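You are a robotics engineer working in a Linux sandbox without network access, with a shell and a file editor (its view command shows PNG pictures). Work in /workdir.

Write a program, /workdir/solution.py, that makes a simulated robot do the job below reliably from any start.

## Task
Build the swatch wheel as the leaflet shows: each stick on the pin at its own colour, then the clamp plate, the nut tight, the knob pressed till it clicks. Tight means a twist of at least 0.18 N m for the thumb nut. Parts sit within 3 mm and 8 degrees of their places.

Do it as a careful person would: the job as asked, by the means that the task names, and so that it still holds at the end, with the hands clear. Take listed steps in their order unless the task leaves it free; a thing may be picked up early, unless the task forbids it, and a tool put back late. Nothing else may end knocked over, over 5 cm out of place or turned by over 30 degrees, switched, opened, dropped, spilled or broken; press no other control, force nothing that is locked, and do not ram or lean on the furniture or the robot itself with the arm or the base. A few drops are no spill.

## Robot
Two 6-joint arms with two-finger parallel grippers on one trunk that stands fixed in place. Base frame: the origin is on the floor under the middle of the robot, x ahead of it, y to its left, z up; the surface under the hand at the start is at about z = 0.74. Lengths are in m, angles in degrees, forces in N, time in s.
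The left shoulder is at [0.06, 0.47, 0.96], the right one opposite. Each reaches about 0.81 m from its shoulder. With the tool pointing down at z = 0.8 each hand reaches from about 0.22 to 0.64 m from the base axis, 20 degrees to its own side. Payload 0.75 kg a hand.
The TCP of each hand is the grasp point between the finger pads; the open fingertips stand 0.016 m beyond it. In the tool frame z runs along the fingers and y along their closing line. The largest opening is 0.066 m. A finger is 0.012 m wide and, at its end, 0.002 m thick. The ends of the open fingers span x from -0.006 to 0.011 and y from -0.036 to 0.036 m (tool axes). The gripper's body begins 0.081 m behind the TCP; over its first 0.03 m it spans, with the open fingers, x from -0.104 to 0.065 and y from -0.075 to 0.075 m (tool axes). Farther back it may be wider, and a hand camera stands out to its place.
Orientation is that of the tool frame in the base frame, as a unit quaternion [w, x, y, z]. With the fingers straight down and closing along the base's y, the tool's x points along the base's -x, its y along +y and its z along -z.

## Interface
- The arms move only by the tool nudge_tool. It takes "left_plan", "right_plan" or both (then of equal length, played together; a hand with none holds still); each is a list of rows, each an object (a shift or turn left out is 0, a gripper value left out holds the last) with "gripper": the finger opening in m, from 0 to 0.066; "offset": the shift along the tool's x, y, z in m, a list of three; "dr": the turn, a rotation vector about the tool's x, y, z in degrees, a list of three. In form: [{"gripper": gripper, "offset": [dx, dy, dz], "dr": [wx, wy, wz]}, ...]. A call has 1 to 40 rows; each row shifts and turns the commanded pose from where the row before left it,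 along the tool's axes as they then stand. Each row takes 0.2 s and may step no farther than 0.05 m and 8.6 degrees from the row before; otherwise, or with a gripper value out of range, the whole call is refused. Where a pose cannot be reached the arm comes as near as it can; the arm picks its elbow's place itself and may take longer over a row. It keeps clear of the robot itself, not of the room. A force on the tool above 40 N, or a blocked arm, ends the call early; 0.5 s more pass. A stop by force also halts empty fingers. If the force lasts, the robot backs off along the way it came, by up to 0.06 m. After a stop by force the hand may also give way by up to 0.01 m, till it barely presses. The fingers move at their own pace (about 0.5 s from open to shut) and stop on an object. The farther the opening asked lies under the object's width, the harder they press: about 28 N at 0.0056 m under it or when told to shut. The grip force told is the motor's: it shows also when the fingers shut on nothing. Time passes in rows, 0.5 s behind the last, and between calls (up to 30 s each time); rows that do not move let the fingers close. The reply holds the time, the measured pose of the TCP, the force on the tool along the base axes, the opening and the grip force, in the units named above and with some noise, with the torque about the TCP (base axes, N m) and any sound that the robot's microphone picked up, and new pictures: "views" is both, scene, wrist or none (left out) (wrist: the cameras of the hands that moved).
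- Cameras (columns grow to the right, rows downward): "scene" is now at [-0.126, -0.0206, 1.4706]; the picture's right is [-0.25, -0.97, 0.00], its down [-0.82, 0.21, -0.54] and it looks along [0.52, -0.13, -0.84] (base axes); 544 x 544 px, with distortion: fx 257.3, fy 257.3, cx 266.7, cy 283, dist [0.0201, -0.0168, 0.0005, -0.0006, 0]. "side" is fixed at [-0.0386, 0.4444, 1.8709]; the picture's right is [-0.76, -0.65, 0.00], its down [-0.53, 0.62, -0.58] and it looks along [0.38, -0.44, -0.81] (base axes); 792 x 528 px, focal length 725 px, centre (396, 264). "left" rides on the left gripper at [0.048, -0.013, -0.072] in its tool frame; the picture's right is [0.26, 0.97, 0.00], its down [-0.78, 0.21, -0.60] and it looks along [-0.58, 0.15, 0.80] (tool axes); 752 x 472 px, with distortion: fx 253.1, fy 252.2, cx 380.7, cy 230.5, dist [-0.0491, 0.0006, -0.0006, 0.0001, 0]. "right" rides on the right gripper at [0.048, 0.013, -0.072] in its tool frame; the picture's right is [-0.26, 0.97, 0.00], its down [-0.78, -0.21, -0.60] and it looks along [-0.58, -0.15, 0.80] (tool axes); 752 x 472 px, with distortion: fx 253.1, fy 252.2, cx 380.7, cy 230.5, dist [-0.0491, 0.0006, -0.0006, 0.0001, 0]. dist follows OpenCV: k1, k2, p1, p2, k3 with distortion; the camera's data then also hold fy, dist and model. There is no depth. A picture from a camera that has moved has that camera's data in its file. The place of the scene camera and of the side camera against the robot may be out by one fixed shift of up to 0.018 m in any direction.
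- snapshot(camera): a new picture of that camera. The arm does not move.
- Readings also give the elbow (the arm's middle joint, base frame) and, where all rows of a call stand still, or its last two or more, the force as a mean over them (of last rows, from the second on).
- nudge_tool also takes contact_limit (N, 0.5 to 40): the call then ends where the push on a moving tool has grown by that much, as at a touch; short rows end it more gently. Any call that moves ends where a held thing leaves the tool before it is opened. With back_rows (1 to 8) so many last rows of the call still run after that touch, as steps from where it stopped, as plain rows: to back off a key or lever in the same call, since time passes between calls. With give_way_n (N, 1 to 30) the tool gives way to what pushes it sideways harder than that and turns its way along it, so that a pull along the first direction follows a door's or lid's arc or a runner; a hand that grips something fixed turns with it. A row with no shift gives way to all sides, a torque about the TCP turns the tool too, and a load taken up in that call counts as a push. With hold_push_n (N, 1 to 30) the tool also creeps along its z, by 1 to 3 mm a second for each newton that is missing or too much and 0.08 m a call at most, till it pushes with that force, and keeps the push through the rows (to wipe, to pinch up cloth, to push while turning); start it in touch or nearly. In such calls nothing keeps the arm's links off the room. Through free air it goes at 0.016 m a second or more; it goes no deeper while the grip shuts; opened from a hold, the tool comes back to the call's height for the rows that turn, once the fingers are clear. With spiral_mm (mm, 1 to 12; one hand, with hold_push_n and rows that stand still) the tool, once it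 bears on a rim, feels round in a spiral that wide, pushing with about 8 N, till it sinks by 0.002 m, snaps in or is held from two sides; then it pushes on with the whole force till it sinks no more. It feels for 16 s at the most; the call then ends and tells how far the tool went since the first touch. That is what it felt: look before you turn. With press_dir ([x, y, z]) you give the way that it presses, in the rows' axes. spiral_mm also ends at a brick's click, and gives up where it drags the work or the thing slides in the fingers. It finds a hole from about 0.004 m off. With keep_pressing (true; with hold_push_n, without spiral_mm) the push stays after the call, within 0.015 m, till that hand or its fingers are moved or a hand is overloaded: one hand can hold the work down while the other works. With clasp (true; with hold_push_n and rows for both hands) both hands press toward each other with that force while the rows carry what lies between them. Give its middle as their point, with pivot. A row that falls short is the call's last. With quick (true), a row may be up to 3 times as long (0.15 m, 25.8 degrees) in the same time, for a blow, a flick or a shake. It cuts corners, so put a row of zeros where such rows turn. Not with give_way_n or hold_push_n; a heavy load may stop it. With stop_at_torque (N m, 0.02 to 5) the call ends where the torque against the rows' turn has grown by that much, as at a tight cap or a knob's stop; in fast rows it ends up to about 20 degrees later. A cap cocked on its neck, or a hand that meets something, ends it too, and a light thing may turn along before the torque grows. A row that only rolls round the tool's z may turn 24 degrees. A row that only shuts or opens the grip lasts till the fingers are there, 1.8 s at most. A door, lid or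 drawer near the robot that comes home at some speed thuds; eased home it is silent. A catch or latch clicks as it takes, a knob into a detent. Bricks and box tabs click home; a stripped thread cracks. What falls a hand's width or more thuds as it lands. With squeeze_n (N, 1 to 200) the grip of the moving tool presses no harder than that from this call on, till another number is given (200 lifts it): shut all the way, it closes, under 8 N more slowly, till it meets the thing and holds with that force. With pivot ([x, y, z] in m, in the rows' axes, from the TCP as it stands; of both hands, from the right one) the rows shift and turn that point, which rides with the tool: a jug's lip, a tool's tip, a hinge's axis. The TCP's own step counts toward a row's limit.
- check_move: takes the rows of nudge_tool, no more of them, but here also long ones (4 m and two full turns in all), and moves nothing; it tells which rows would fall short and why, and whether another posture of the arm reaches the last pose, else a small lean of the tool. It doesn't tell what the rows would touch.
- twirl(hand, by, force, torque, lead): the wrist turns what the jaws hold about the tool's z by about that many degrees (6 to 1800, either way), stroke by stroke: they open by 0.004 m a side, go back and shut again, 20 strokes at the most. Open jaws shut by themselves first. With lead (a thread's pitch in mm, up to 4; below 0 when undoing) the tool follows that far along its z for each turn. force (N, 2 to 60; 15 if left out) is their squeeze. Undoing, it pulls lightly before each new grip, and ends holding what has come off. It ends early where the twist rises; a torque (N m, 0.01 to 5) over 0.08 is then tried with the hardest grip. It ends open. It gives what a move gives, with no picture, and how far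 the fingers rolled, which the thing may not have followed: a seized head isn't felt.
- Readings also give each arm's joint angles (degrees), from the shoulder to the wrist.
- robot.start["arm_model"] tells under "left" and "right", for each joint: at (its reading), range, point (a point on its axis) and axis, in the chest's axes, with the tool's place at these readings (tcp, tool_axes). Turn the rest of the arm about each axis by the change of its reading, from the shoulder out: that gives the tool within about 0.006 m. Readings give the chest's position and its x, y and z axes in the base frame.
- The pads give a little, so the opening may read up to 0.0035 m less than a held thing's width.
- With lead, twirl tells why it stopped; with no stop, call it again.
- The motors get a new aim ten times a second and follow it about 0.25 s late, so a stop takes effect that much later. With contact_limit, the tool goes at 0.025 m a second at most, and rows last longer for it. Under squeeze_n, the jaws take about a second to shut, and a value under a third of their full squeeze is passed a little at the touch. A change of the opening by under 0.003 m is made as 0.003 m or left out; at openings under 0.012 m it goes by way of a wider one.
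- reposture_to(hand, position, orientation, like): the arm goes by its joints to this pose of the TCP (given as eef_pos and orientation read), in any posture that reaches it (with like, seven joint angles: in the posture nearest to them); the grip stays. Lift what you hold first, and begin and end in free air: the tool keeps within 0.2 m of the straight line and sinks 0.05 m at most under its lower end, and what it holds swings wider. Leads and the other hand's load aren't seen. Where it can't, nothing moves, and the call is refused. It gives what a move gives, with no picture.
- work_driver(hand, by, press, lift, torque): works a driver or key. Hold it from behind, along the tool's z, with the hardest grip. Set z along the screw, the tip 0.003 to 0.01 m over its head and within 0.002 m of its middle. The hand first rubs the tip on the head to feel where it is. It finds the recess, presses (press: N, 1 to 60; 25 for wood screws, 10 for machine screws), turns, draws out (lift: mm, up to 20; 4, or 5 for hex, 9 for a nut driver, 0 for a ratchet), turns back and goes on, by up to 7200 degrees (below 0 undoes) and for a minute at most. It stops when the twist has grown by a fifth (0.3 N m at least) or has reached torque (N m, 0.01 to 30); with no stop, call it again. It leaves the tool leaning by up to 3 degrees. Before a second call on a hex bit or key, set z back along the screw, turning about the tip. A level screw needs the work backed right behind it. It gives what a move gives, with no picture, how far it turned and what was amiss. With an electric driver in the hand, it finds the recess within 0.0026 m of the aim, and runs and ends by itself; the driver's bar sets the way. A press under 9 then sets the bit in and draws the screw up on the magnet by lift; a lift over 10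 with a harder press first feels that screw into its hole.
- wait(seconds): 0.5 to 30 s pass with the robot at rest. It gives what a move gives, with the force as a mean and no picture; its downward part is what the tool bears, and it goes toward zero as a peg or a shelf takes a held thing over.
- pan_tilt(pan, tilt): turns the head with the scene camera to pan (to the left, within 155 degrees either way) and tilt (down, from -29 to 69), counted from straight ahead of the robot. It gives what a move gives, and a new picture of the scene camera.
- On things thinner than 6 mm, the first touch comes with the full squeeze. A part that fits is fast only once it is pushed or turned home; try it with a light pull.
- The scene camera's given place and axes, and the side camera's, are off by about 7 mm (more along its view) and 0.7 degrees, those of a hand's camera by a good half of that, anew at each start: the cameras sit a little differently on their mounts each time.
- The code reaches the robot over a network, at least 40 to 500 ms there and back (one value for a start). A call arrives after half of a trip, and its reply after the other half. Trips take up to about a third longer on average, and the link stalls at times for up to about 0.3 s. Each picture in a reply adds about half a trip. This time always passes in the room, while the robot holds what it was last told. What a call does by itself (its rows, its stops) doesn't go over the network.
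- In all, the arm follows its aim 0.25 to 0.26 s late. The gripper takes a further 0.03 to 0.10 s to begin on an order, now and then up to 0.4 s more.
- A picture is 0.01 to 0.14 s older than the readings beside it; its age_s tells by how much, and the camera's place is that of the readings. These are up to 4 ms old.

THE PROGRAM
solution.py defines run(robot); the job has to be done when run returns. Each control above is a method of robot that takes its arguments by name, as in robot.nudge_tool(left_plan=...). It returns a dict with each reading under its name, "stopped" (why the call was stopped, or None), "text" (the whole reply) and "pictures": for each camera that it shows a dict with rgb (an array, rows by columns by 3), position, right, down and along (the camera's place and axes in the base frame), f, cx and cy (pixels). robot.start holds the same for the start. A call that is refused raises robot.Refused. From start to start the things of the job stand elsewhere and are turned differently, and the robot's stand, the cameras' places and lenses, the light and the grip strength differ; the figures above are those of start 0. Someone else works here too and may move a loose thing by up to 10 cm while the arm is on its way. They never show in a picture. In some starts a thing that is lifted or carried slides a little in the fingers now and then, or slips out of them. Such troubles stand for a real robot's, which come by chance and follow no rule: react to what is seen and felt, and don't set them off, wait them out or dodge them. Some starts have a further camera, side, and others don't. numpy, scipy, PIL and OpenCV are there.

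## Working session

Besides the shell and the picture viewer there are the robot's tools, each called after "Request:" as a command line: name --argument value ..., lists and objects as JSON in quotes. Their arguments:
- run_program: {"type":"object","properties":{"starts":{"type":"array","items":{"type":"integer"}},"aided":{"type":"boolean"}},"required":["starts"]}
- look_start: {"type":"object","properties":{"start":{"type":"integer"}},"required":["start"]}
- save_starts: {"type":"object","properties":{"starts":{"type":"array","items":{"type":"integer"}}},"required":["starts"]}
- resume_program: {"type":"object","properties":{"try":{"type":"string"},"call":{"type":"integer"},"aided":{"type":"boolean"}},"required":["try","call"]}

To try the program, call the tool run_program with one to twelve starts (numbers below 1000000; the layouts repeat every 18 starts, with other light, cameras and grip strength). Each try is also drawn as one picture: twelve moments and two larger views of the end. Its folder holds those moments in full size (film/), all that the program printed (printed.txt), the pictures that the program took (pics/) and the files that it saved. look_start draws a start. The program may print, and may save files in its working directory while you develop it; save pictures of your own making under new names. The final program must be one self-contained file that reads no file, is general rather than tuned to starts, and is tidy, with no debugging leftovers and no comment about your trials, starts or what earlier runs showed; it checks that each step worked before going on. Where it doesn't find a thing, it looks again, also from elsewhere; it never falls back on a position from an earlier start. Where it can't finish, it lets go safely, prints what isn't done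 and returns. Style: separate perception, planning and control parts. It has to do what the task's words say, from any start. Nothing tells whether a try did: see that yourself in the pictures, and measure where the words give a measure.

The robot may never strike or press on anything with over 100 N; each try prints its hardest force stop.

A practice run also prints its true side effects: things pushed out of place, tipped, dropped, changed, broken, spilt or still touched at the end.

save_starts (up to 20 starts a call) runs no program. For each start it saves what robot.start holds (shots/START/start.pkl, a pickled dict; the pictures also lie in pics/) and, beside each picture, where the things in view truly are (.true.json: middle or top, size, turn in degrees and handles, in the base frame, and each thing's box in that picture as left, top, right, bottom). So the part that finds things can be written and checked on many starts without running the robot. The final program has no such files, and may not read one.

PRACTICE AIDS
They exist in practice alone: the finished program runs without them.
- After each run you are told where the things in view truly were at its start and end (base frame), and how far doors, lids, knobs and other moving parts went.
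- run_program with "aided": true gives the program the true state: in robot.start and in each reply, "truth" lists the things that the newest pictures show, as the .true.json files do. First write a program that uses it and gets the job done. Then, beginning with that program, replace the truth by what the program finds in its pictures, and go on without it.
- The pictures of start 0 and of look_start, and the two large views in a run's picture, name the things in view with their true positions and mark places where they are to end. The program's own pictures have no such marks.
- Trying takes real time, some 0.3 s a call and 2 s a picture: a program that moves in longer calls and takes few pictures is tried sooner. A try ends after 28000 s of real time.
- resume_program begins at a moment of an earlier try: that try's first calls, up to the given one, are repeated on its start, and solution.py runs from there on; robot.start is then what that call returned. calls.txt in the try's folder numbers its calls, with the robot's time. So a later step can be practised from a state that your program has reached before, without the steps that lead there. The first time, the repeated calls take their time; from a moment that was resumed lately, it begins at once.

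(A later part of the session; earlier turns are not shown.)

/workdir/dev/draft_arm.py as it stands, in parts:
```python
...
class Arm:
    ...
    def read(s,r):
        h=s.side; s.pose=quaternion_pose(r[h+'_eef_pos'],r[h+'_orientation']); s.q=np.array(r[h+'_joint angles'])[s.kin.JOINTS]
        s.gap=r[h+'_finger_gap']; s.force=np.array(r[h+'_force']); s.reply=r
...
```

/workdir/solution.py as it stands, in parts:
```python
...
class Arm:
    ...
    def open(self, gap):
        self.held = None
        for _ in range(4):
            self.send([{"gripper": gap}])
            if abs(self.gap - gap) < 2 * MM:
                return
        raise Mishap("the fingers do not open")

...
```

```bash
cd /workdir && ls && ls src runs | tail -40 && wc -l src/*.py && diff -rq src src_042; grep -c "Trying again" runs/042*/printed.txt
```

```text
dev
pics
runs
shots
solution.py
src
src_020
src_021
src_023
src_026
src_027
src_028
src_029
src_034
src_036
src_042
start0
v
036_start130
036_start131
036_start132
036_start133
036_start134
036_start135
036_start136
036_start137
036_start138
036_start139
036_start140
037_start130
038_start120
039_start120
040_start120
041_start120
042_start130
042_start141
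042_start142
042_start143
042_start144
042_start145
042_start146
042_start147
042_start148
042_start149
042_start150
042_start151

src:
a_geometry.py
b_parts.py
c1_view.py
c2_wheel.py
c3_stick.py
c4_round.py
d_kinematics.py
e_arm.py
f_bench.py
g_job.py
  100 src/a_geometry.py
   53 src/b_parts.py
  238 src/c1_view.py
  134 src/c2_wheel.py
  124 src/c3_stick.py
  224 src/c4_round.py
  319 src/d_kinematics.py
  313 src/e_arm.py
  310 src/f_bench.py
  337 src/g_job.py
 2152 total
runs/042_start130/printed.txt:0
runs/042_start141/printed.txt:0
runs/042_start142/printed.txt:0
runs/042_start143/printed.txt:0
runs/042_start144/printed.txt:2
runs/042_start145/printed.txt:0
runs/042_start146/printed.txt:0
runs/042_start147/printed.txt:0
runs/042_start148/printed.txt:1
runs/042_start149/printed.txt:0
runs/042_start150/printed.txt:0
runs/042_start151/printed.txt:0
```

```bash
cd /workdir && grep -B6 -A3 "Trying again" runs/042*/printed.txt | cut -c1-220; cat dev/mk.sh
```

```text
runs/042_start144/printed.txt-    find clamp plate [624.3 130.8 743.8] -> [623.7 131.2 742.4] tilt(0.6 1.3) yaw 0.3 s0.90 n97
runs/042_start144/printed.txt-  [441 732] l 7 [622.4 132.4 790.7] e [ 0.2 -0.5  0.   0.3 -0.3  0.1] q [31 59 48  0 47  1] F [-0.7, 1.5, 4.1] g 50.1 0 tw -0.09
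runs/042_start144/printed.txt-  [442 734] l 6 [621.1 132.9 772.4] e [ 0.2 -0.5 -0.3  0.1 -0.3  0.3] q [31 61 49  0 46  1] F [-6.3, 4.3, 3.4] g 50.1 0 tw -0.01
runs/042_start144/printed.txt-  [443 735] l 2 [621.2 132.8 771.1] e [ 0.1 -0.4 -0.4  0.2 -0.1  0.1] q [31 61 49  0 45  1] F [-2.9, 2.5, 2.9] g 50.1 0 tw -0.04
runs/042_start144/printed.txt-  [444 736] l 1 [621.5 132.3 771.2] e [ 0.2 -0.6  0.   0.  -0.4  0.3] q [31 61 48  1 46  1] F [-15.4, 9.9, 4.7] g 20.7 27 tw -0.03
runs/042_start144/printed.txt-  [445 739] l 5 [620.  130.6 794.8] e [0. 0. 0. 0. 0. 0.] q [31 59 47  1 49  1] F [-2.0, 0.4, 0.0] g 0.0 22 tw -0.01 stopped in row 5 (left hand): the held thing left the tool; the commanded
runs/042_start144/printed.txt:Trying again: stopped in row 5 (left hand): the held thing left the tool; the commanded pose is now the measured one
runs/042_start144/printed.txt-# recover
runs/042_start144/printed.txt-  [446 740] l 4 [623.  129.4 834.7] e [ 0.  -1.8 -0.6  0.1  0.5  0.4] q [31 56 46  1 53  1] F [3.9, -2.3, -6.1] g 0.0 22 tw 0.03
runs/042_start144/printed.txt-# put_on_post clamp plate
--
runs/042_start144/printed.txt-  [499 821] r 3 [ 629.  -329.5  763. ] e [ 0.  -0.4 -0.   0.3 -0.4 -0.1] q [13 60 48  1 70  1] F [-5.6, -1.5, 5.6] g 51.3 0 tw 0.07
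runs/042_start144/printed.txt-  [500 823] r 1 [ 629.7 -327.9  763.1] e [-0.  -0.4  0.  -0.  -0.2  0.1] q [13 60 48  2 70  0] F [-18.1, -3.3, 5.1] g 26.1 28 tw -0.03
runs/042_start144/printed.txt-  [501 824] r 4 [ 628.  -327.9  786.1] e [-0.  -3.2 -1.  -0.1  0.5  0.1] q [13 58 47  2 73  1] F [2.1, -0.3, -5.7] g 26.1 27 tw 0.01
runs/042_start144/printed.txt-  [502] picture
runs/042_start144/printed.txt-    held_pose thumb nut False -> [ 2.5 -0.3 16.9] tilt(0.0 0.4) yaw -162.2
runs/042_start144/printed.txt-  [503 827] r 5 [ 615.5 -332.1  871.8] e [0. 0. 0. 0. 0. 0.] q [13 49 49  2 81  1] F [2.5, 1.2, -0.2] g 0.0 22 tw -0.01 stopped in row 5 (right hand): the held thing left the tool; the comma
runs/042_start144/printed.txt:Trying again: stopped in row 5 (right hand): the held thing left the tool; the commanded pose is now the measured one
runs/042_start144/printed.txt-# recover
runs/042_start144/printed.txt-# put_on_post thumb nut
runs/042_start144/printed.txt-  [504 828] r repost [ 621.6 -335.3  889.2] e None q [13 50 44  1 84  0] F [-19.4, -5.7, -1.6] g 0.0 22 tw -0.05
--
runs/042_start148/printed.txt-    height_on_post thumb nut -> 0.02539201390246193
runs/042_start148/printed.txt-# fit_knob
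runs/042_start148/printed.txt-# take right gem knob
runs/042_start148/printed.txt-  [554 792] r repost [ 578.4 -408.   875.3] e None q [ 7 39 68  0 73  1] F [16.0, 2.0, -2.0] g 65.8 0 tw -0.04
runs/042_start148/printed.txt-  [555 794] r 8 [ 578.3 -409.3  808. ] e [ 0.1 -0.3  0.   0.4 -0.1  0.3] q [ 7 44 72  0 64  0] F [2.2, 0.1, 3.1] g 65.8 0 tw 0.03
runs/042_start148/printed.txt-  [556] picture
runs/042_start148/printed.txt:Trying again: the gem knob is not where it was
runs/042_start148/printed.txt-# recover
runs/042_start148/printed.txt-  [557 795] r 1 [ 578.1 -409.2  807.9] e [ 0.1 -0.3 -0.   0.4 -0.1  0.3] q [ 7 44 72  0 64  0] F [3.4, -0.3, 3.2] g 65.8 0 tw 0.07
runs/042_start148/printed.txt-  [558 796] r 4 [ 578.1 -407.4  837. ] e [ 0.1 -2.8 -0.5 -0.   0.1 -0.1] q [ 7 41 70  0 68  1] F [-0.6, 0.0, -4.8] g 65.8 0 tw 0.02
#!/bin/bash
# mk.sh [experiment]: development build with hooks
cd /workdir; cat src/[a-e]*.py $(ls src/[f-z]*.py 2>/dev/null) $1 dev/hook.py > solution.py; python3 -c "import ast;ast.parse(open('solution.py').read())"
```

```bash
cd /workdir && cat src/a_geometry.py src/b_parts.py src/g_job.py
```

```text
import copy
from contextlib import suppress
from itertools import product
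from typing import NamedTuple

import cv2
import numpy as np
from scipy.spatial.transform import Rotation

MM = 0.001
UP = np.array([0.0, 0.0, 1.0])


# ======================================================================================
# Geometry: poses are 4 x 4 matrices, lengths in metres, angles in degrees
# ======================================================================================

def pose(rotation=np.eye(3), position=(0, 0, 0)):
    t = np.eye(4)
    t[:3, :3], t[:3, 3] = rotation, position
    return t


def shift(x=0.0, y=0.0, z=0.0):
    return pose(position=(x, y, z))


def rot(vector):
    return Rotation.from_rotvec(vector, degrees=True).as_matrix()


def turn(x=0.0, y=0.0, z=0.0):
    return pose(rot([x, y, z]))


def rotvec(rotation):
    return Rotation.from_matrix(rotation[:3, :3]).as_rotvec(degrees=True)


def inverse(t):
    return pose(t[:3, :3].T, -t[:3, :3].T @ t[:3, 3])


def apply(t, points):
    return np.asarray(points, float) @ t[:3, :3].T + t[:3, 3]


def norm(v):
    return np.linalg.norm(v, axis=-1)


def unit(v):
    return v / np.maximum(norm(v), 1e-12)[..., None]


def wrap(angle):
    return (angle + 180.0) % 360.0 - 180.0


def heading(v):
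    return float(np.degrees(np.arctan2(v[1], v[0])))


def polar(radius, angle, z=0.0):
    radius, angle, z = np.broadcast_arrays(radius, np.radians(angle), z)
    return np.stack([radius * np.cos(angle), radius * np.sin(angle), z], -1).astype(float)


def flat(position, yaw=0.0):
    """The pose of a level thing."""
    return pose(rot([0, 0, yaw]), position)


def righting(normal):
    """The smallest rotation that brings a direction upright."""
    axis = np.cross(normal, UP)
    return rot(unit(axis) * np.degrees(np.arctan2(norm(axis), normal[2])))


def tilt_of(t):
    return float(np.degrees(np.arccos(np.clip(t[2, 2], -1, 1))))


def difference(a, b):
    """Shift and rotation vector, in the base axes, that lead from pose b to pose a."""
    return a[:3, 3] - b[:3, 3], rotvec(a[:3, :3] @ b[:3, :3].T)


def displaced(t, move, rotation=(0, 0, 0)):
    return pose(rot(rotation) @ t[:3, :3], t[:3, 3] + move)


def raised(t, height):
    return displaced(t, UP * height)


def quaternion_pose(position, q):
    return pose(Rotation.from_quat([q[1], q[2], q[3], q[0]]).as_matrix(), position)




# ======================================================================================
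# The parts and the hand, each in its own frame
# ======================================================================================

TABLE = 0.74
BOARD = TABLE + 6 * MM
LEAFLET = 0.69          # beyond this x lies the leaflet, whose drawings look like the parts

# The wheel's origin is the middle of the hub's top; x points at the red sector, and the
# other colours follow clockwise. The leaflet puts the sticks on in this order, five a step.
COLOURS = {
    "red": (190, 20, 30), "orange": (235, 110, 25), "yellow": (235, 205, 40), "green": (40, 150, 60),
    "teal": (20, 150, 145), "blue": (25, 65, 185), "purple": (95, 30, 135), "pink": (235, 105, 165),
    "brown": (95, 50, 35), "black": (30, 30, 30),
}
PALETTE = np.array(list(COLOURS.values()))
WHITE, LIT_WHITE = 215, 185     # a shaft's white beside these colours, and in the full light of a balanced picture
HUB_HEIGHT = TABLE + 43 * MM
HUB_RADIUS, RIM_INNER, RIM_OUTER = 38.8 * MM, 70.1 * MM, 81.5 * MM
SECTOR_FLOOR, SECTOR_INNER, SECTOR_OUTER, SECTOR_HALF = -8.1 * MM, 41.4 * MM, 68 * MM, 15.0
PIN_CIRCLE, PIN_HEIGHT = 32 * MM, 7.5 * MM
POST_RADIUS, POST_HEIGHT = 3 * MM, 46 * MM

# A stick's origin is the middle of its hole on the underside; x points at the nail.
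STICK_WIDTH, STICK_THICKNESS, STICK_HOLE = 11.3 * MM, 3 * MM, 2.75 * MM
STICK_END, NAIL_START, NAIL_TIP, NAIL_WIDTH = -8.5 * MM, 49.9 * MM, 82.5 * MM, 18 * MM

# The round parts have their origins in the middle of their undersides.
PLATE_RADIUS, PLATE_THICKNESS, BOSS_RADIUS, PLATE_HEIGHT = 40 * MM, 7.5 * MM, 11 * MM, 19.5 * MM
NUT_RADIUS, NUT_HEIGHT, BORE = 14 * MM, 12 * MM, 3 * MM
KNOB_RADIUS, KNOB_GIRDLE, KNOB_HEIGHT = 12 * MM, 16 * MM, 24 * MM
KNOB_RINGS = np.array([(7.9, 0), (7.9, 9.6), (12, 12.8), (12, 18.3), (6.1, 24)]) * MM     # radius and height

# The heights of their undersides over the hub; the nut's thread takes at NUT_START.
PLATE_SEAT = 4 * MM
NUT_START, NUT_SEAT = 30 * MM, PLATE_SEAT + PLATE_HEIGHT
KNOB_SEAT = 38 * MM
TIGHT = 0.18            # N m

# A finger, from the inner face of the one on the tool's +y side: the tip's corners on the camera's
# side and on the far side, and the directions of the two edges that rise from them.
TIP_NEAR, TIP_FAR = np.array([8.8, 0, 16]) * MM, np.array([-0.9, 0, 16]) * MM
TIP_THICKNESS = np.array([0, 2.39, 0]) * MM
EDGE_NEAR, EDGE_FAR = np.array([5.81, 13.49, -30]) * MM, np.array([-11.1, 3.12, -30]) * MM
WIDE_OPEN = 0.066
GRIP = shift(4 * MM, 0, 9 * MM)     # about where the pads bear on a part


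def seat(colour):
    """Where the stick of a colour belongs on the wheel."""
    return turn(z=-36.0 * list(COLOURS).index(colour)) @ shift(PIN_CIRCLE)


# ======================================================================================
# The job
# ======================================================================================

class Job(Bench):

    def __init__(self, robot):
        super().__init__(robot)
        self.tight = self.clicked = False

    def task(self, part):
        """The arm that is to fit a part, the part, and how it holds it or could hold it."""
        if arm := self.holder(part):
            return arm, part, [arm.hold]
        arm, lying = self.taker(part), self.lying[part]
        return arm, part, [expected_hold(part, grip, lying) for grip in grips_for(arm, part, lying)]

    # ---- Threading a part onto its pin or the post

    def bring(self, part):
        """Fetches a part to above the wheel; gives the arm, and the part's pose on its peg's tip as from the wheel."""
        arm, _, _ = task = self.task(part)
        if arm.held is not part:
            self.present_wheel([task])
            self.take(arm, part)
        for _ in range(4):
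            tasks = [self.task(part)]
            if room_for(tasks, self.wheel) <= 0 and bench_place(tasks, self.wheel) is None:
                self.set_down(arm)
                raise Mishap(f"the {part} sat badly in the fingers")
            self.present_wheel(tasks)
            self.travel(arm, threading_pose(arm, self.wheel, part, arm.hold))
            view = arm.look()
            self.check_hold(arm, view)
            if self.see_wheel(arm, view) and (t := threading_pose(arm, self.wheel, part, arm.hold)) is not None:
                return arm, inverse(self.wheel) @ t @ arm.hold
        raise Mishap("the wheel does not stay under the hand")

    def over(self, arm, tip, height):
        return raised(self.wheel @ tip, height) @ inverse(arm.hold)

    def offset(self, arm, tip, touched=False):
        """Where the held part's hole is seen to be from its peg's tip."""
        view = arm.look()
        self.check_hold(arm, view, touched)
        if not self.see_wheel(arm, view):
            raise Mishap("the wheel has moved")
        if arm.room(self.over(arm, tip, 0)) < -2:
            raise Mishap(f"the {arm.held} has tipped in the fingers")
        return (arm.pose @ arm.hold - self.wheel @ tip)[:3, 3]

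    def thread(self, arm, tip):
        """Tries a part's hole on its peg, place after place, till it slips on; lightly, since a part tips easily.

        The height at which it seems to touch shows how far the camera misjudges its distance.
        A part that does not go on is laid down, to be taken with a fresh grip.
        """
        part, touch, passed = arm.held, 0.5 * MM, -3.2 * MM
        arm.arrive(self.over(arm, tip, 6 * MM), via=[self.over(arm, tip, 0.03)])
        self.offset(arm, tip)
        for aside in SEEKING:
            ray = (arm.pose @ arm.hold - arm.pose @ arm.mount)[:3, 3]
            hole, goal = arm.hold[:3, 3], displaced(self.over(arm, tip, 0), aside + ray * touch / ray[2])
            arm.settle(raised(goal, 4 * MM), 0.6 * MM, hole)
            arm.feel_down(raised(goal, -6.5 * MM), hole)
            offset = self.offset(arm, tip, touched=True)
            if offset[2] < passed and norm(offset[:2]) < 2.5 * MM:
                return
            height = np.clip(offset[2], -1.5 * MM, 3 * MM)
            touch, passed = (touch + 2 * height) / 3, max(passed, height - 5 * MM)
            arm.rise(9 * MM - min(offset[2], 0))
        self.set_down(arm)
        raise Mishap(f"the {part} does not go on")

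    def let_go(self, arm):
        self.note_fitted(arm.held, True)
        arm.open(arm.held.width + 9 * MM)
        arm.rise(0.035)
        arm.open(WIDE_OPEN)

    # ---- Sticks

    def fit_stick(self, stick):
        if self.may_be_on_wheel(stick) and self.inspect_sticks([stick]):
            return
        arm, tip = self.bring(stick)
        self.thread(arm, tip)
        arm.ease_grip()
        arm.lower(self.over(arm, seat(stick.name), -MM), apply(arm.hold, (STICK_GRIP, 0, 0)), push=2 * MM)
        self.let_go(arm)
        if not self.inspect_sticks([stick]):
            raise Mishap(f"the {stick} is not on its pin")

    def inspect_sticks(self, sticks):
        """Looks till it is clear of each stick whether it is down on its pin; the others count as loose again."""
        leads, poses = dict.fromkeys(sticks, 0.0), {}
        for view in self.views_of_wheel(self.working):
            for stick in sticks:
                if abs(leads[stick]) < SURE and (seen := stick_at_seat(view, self.wheel, stick)):
                    poses[stick], leads[stick] = seen[0], leads[stick] + seen[1]
            if min(map(abs, leads.values())) >= SURE:
                break
        for stick, lead in leads.items():
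            self.note_fitted(stick, bool(lead > 0))
            if lead <= 0 and stick in poses:
                self.lying[stick] = poses[stick]
        return min(leads.values()) > 0

    def prepare_wheel(self):
        tasks = self.persist(lambda: [self.task(stick) for stick in STICKS])
        self.persist(self.present_wheel, [])
        self.persist(self.align_arms)
        self.persist(self.present_wheel, tasks, 4)

    def fit_sticks(self):
        for left in reversed(range(5)):
            loose = [stick for stick in STICKS if stick.name not in self.fitted]
            if not loose:
                return
            if not left:
                raise Mishap("the sticks do not stay on their pins")
            for stick in loose:
                self.persist(self.fit_stick, stick)
            self.persist(self.inspect_sticks, STICKS)

    # ---- Plate, nut and knob

    def inspect_post(self, part, height):
        """Looks till a round part is seen on the post at about a height; tells whether it is."""
        seen = (height_on_post(view, self.wheel, part, [height]) for view in self.views_of_wheel(self.working))
        return any(found is not None and abs(found - height) < 4 * MM for found in seen)

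    def is_on_post(self, part, height):
        """Brings the books up to date on a part that has left the hand, on purpose or by slipping out."""
        if self.may_be_on_wheel(part):
            self.note_fitted(part, self.inspect_post(part, height))
        return part.name in self.fitted

    def put_on_post(self, part, rest):
        """Slides a part down the post to the height where it rests."""
        if self.is_on_post(part, rest):
            return
        arm, tip = self.bring(part)
        self.thread(arm, tip)
        for height in np.arange(rest - MM, POST_HEIGHT - 0.008, 0.011)[::-1]:
            if arm.lower(self.over(arm, tip, height - POST_HEIGHT), arm.hold[:3, 3], push=3 * MM) > 3 * MM:
                break
        self.let_go(arm)
        if not self.is_on_post(part, rest):
            raise Mishap(f"the {part} is not down on the post")

    def fit_plate(self):
        """A plate that has fallen on the wheel is laid aside first, since it may have thrown sticks off."""
        if self.may_be_on_wheel(PLATE) and not self.is_on_post(PLATE, PLATE_SEAT):
            self.persist(self.lay_aside, PLATE)
            self.persist(self.inspect_sticks, STICKS)
        self.fit_sticks()
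        self.put_on_post(PLATE, PLATE_SEAT)

    def upright_arm(self):
        """The arm for work on the post with the fingers straight down, and the wheel within its reach."""
        arm = max(self.arms, key=lambda arm: (room_to_thread(arm, self.wheel, NUT, NUT_HOLD) > 0, arm is self.working))
        self.present_wheel([(arm, NUT, [NUT_HOLD])])
        return arm

    def reach_for_nut(self):
        """Brings an open hand straight down about the nut."""
        arm = self.upright_arm()
        self.travel(arm, turning_grip(arm, self.wheel, NUT_START))
        arm.arrive(raised(turning_grip(arm, self.wheel, NUT_START), 0.035), gap=WIDE_OPEN)
        view = arm.look()
        if not self.see_wheel(arm, view):
            raise Mishap("the wheel has moved")
        height = height_on_post(arm.as_now(view), self.wheel, NUT, (NUT_START, NUT_SEAT)) or NUT_START
        grip = turning_grip(arm, self.wheel, np.clip(height, NUT_SEAT, NUT_START))
        arm.settle(raised(grip, 0.016), 1.1 * MM, tries=4, gap=NUT.width + 0.012)
        arm.lower(grip, push=3 * MM)
        return arm

    @staticmethod
    def turn_nut(arm, angle, **options):
        went = arm.roll(angle, **options)
        if not arm.grips(NUT.width):
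            raise Mishap("the fingers have lost the nut")
        return went

    @staticmethod
    def grip_nut(arm):
        """Winds the open hand back and takes a fresh grip; gives the twist that the wrist's own friction shows."""
        if arm.squeeze > 5:
            arm.open(NUT.width + 0.01)
        if arm.q[5] > 10 - STROKE / 2:
            arm.roll(-STROKE / 2 - arm.q[5])
        friction = np.clip(abs(arm.twist), 0.05, 0.09)
        arm.close()
        if not arm.grips(NUT.width):
            raise Mishap("the fingers have missed the nut")
        return friction

    def run_nut_down(self, arm):
        """Turns the nut briskly, stroke by stroke, till it meets the plate."""
        friction = self.grip_nut(arm)
        for _ in range(20):
            if self.turn_nut(arm, STROKE / 2 - arm.q[5], stop_at_torque=0.1):
                friction = self.grip_nut(arm)
                continue
            for _ in range(2):
                self.turn_nut(arm, 4)
                if arm.twist > friction + TIGHT / 2:
                    return friction
        raise Mishap("the nut does not come down")

    def draw_nut_tight(self, arm, friction):
        """Turns on by small steps till the twist is well over the one asked for; bears down to keep the wheel still.

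        The twist reads noisily, so the fewer readings vouch for it, the higher their mean has to be.
        """
        lowest = arm.pose[2, 3] - 4 * MM
        for force, share in ((3, 1.0), (4.5, 0.95), (6, 0.9)):
            arm.bear_down(force)
            twists, tight = [0.0], False
            while not tight and len(twists) < 18 and arm.q[5] < STROKE / 2 + 15 and arm.pose[2, 3] > lowest:
                self.turn_nut(arm, 4)
                twists.append(arm.twist - friction)
                tight = any(sum(twists[-count:]) / count > share * margin * TIGHT
                            for count, margin in ((2, 1.7), (3, 1.4), (5, 1.25)))
            arm.relax()
            if tight:
                return
            if arm.pose[2, 3] <= lowest:
                raise Mishap("the fingers have slid down the nut")
            friction = self.grip_nut(arm)
        raise Mishap("the nut does not get tight")

    def tighten_nut(self):
        arm = self.reach_for_nut()
        self.draw_nut_tight(arm, self.run_nut_down(arm))
        arm.open(NUT.width + 0.01)
        arm.rise(0.04)
        arm.open(WIDE_OPEN)
        if not self.inspect_post(NUT, NUT_SEAT + MM):
            raise Mishap("the nut is stiff, but not down on the plate")
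        self.tight = True

    def press_with_fingertips(self):
        arm = self.upright_arm()
        self.travel(arm, pressing_pose(arm, self.wheel))
        arm.arrive(raised(pressing_pose(arm, self.wheel), 0.025), gap=WIDE_OPEN)
        if not self.see_wheel(arm):
            raise Mishap("the wheel has moved")
        arm.close()
        arm.settle(raised(pressing_pose(arm, self.wheel), 8 * MM), MM)
        arm.lower(raised(pressing_pose(arm, self.wheel), 2 * MM), push=MM)
        arm.press(-PAD[:3, 3], 33, shove=0.02)
        arm.rise(0.025)
        arm.open(WIDE_OPEN)

    def fit_knob(self):
        """Sets the knob on lightly, as the pads would slide under a hard push; the fingertips press it home."""
        if not self.is_on_post(KNOB, KNOB_SEAT + MM):
            arm, tip = self.bring(KNOB)
            for each in self.arms:
                each.heard_click = False
            self.thread(arm, tip)
            arm.press(arm.hold[:3, 3], 9)
            self.let_go(arm)
            if not self.is_on_post(KNOB, KNOB_SEAT + MM):
                raise Mishap("the knob is not on the post")
        if not any(arm.heard_click for arm in self.arms):
            self.press_with_fingertips()
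        self.clicked = any(arm.heard_click for arm in self.arms)
        if not self.clicked:
            raise Mishap("the knob has not clicked")

    # ---- The whole

    def recover(self):
        """After a mishap: notes what has slipped out, and draws the working hand clear."""
        arm = self.working
        if arm is None:
            return
        if arm.held and not arm.grips(arm.held.width):
            self.forget(arm.held, arm.pose[:3, 3])
            arm.held = None
        if not arm.held and arm.gap > 2 * MM:
            arm.open(float(np.clip(arm.gap + 8 * MM, 0.02, WIDE_OPEN)))
        if arm.pose[2, 3] < TRAVEL_HEIGHT - 0.02:
            arm.rise(0.03)

    def persist(self, step, *arguments, tries=6):
        for left in reversed(range(tries)):
            try:
                return step(*arguments)
            except Mishap as mishap:
                if not left or isinstance(mishap, DeadEnd):
                    raise DeadEnd(mishap) from None
                print(f"Trying again: {mishap}")
            with suppress(Mishap):
                self.recover()

    def build(self):
        self.persist(self.calibrate)
        self.persist(self.locate_wheel)
        self.prepare_wheel()
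        self.fit_sticks()
        self.persist(self.fit_plate)
        self.persist(self.put_on_post, NUT, NUT_START)
        self.persist(self.tighten_nut, tries=4)
        self.persist(self.fit_knob)

    def clear_hands(self):
        """Lays down what is still held, and parks both arms."""
        with suppress(Mishap):
            self.recover()
        for arm in self.arms:
            if arm.held:
                with suppress(Mishap):
                    self.persist(lambda: arm.held and self.set_down(arm), tries=3)
        if self.working:
            with suppress(Mishap):
                self.persist(self.working.fly, parking(self.working), tries=3)

    def undone(self):
        missing = [f"the {part} is not fitted" for part in PARTS if part.name not in self.fitted]
        return missing + ["the nut is not tight"] * (not self.tight) + ["the knob has not clicked"] * (not self.clicked)


def run(robot):
    job = Job(robot)
    try:
        job.build()
    except Mishap as mishap:
        print(f"Stopping: {mishap}")
    job.clear_hands()
    print("Not done: " + "; ".join(job.undone()) if job.undone() else "The swatch wheel is built.")
```

```bash
cd /workdir && cat > dev/final.py <<'EOF'
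import glob,re,ast,collections
parts=[open(p).read().strip("\n") for p in sorted(glob.glob("src/*.py"))]
text="\n\n\n".join(parts)+"\n"
ast.parse(text)
open("solution.py","w").write(text)
tree=ast.parse(text)
defs=set()
for n in ast.walk(tree):
    if isinstance(n,(ast.FunctionDef,ast.ClassDef)): defs.add(n.name)
for n in tree.body:
    if isinstance(n,ast.Assign):
        for t in n.targets:
            for m in ast.walk(t):
                if isinstance(m,ast.Name): defs.add(m.id)
    if isinstance(n,(ast.Import,ast.ImportFrom)):
        for a in n.names: defs.add(a.asname or a.name)
c=collections.Counter(re.findall(r"[A-Za-z_]\w*",text))
print("unused:",[d for d in defs if c[d]<2 and not d.startswith("__")])
print("long:",[i for i,l in enumerate(text.splitlines(),1) if len(l)>120])
print("3+ blanks:",len(re.findall(r"\n{4,}",text)))
print("suspicious:",[l for l in text.splitlines() if re.search(r"open\(['\"]|truth|imwrite|pickle|TODO|debug|\.save\(|np\.load|imread",l)])
print("prints:",[l.strip() for l in text.splitlines() if "print(" in l])
print(len(text.splitlines()),"lines")
EOF
head -5 src/a_geometry.py; python3 dev/final.py; python3 -m pyflakes solution.py 2>&1 | head
```

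```text
import copy
from contextlib import suppress
from itertools import product
from typing import NamedTuple

unused: []
long: []
3+ blanks: 0
suspicious: []
prints: ['print(f"Trying again: {mishap}")', 'print(f"Stopping: {mishap}")', 'print("Not done: " + "; ".join(job.undone()) if job.undone() else "The swatch wheel is built.")']
2150 lines
python3.13: No module named pyflakes
```

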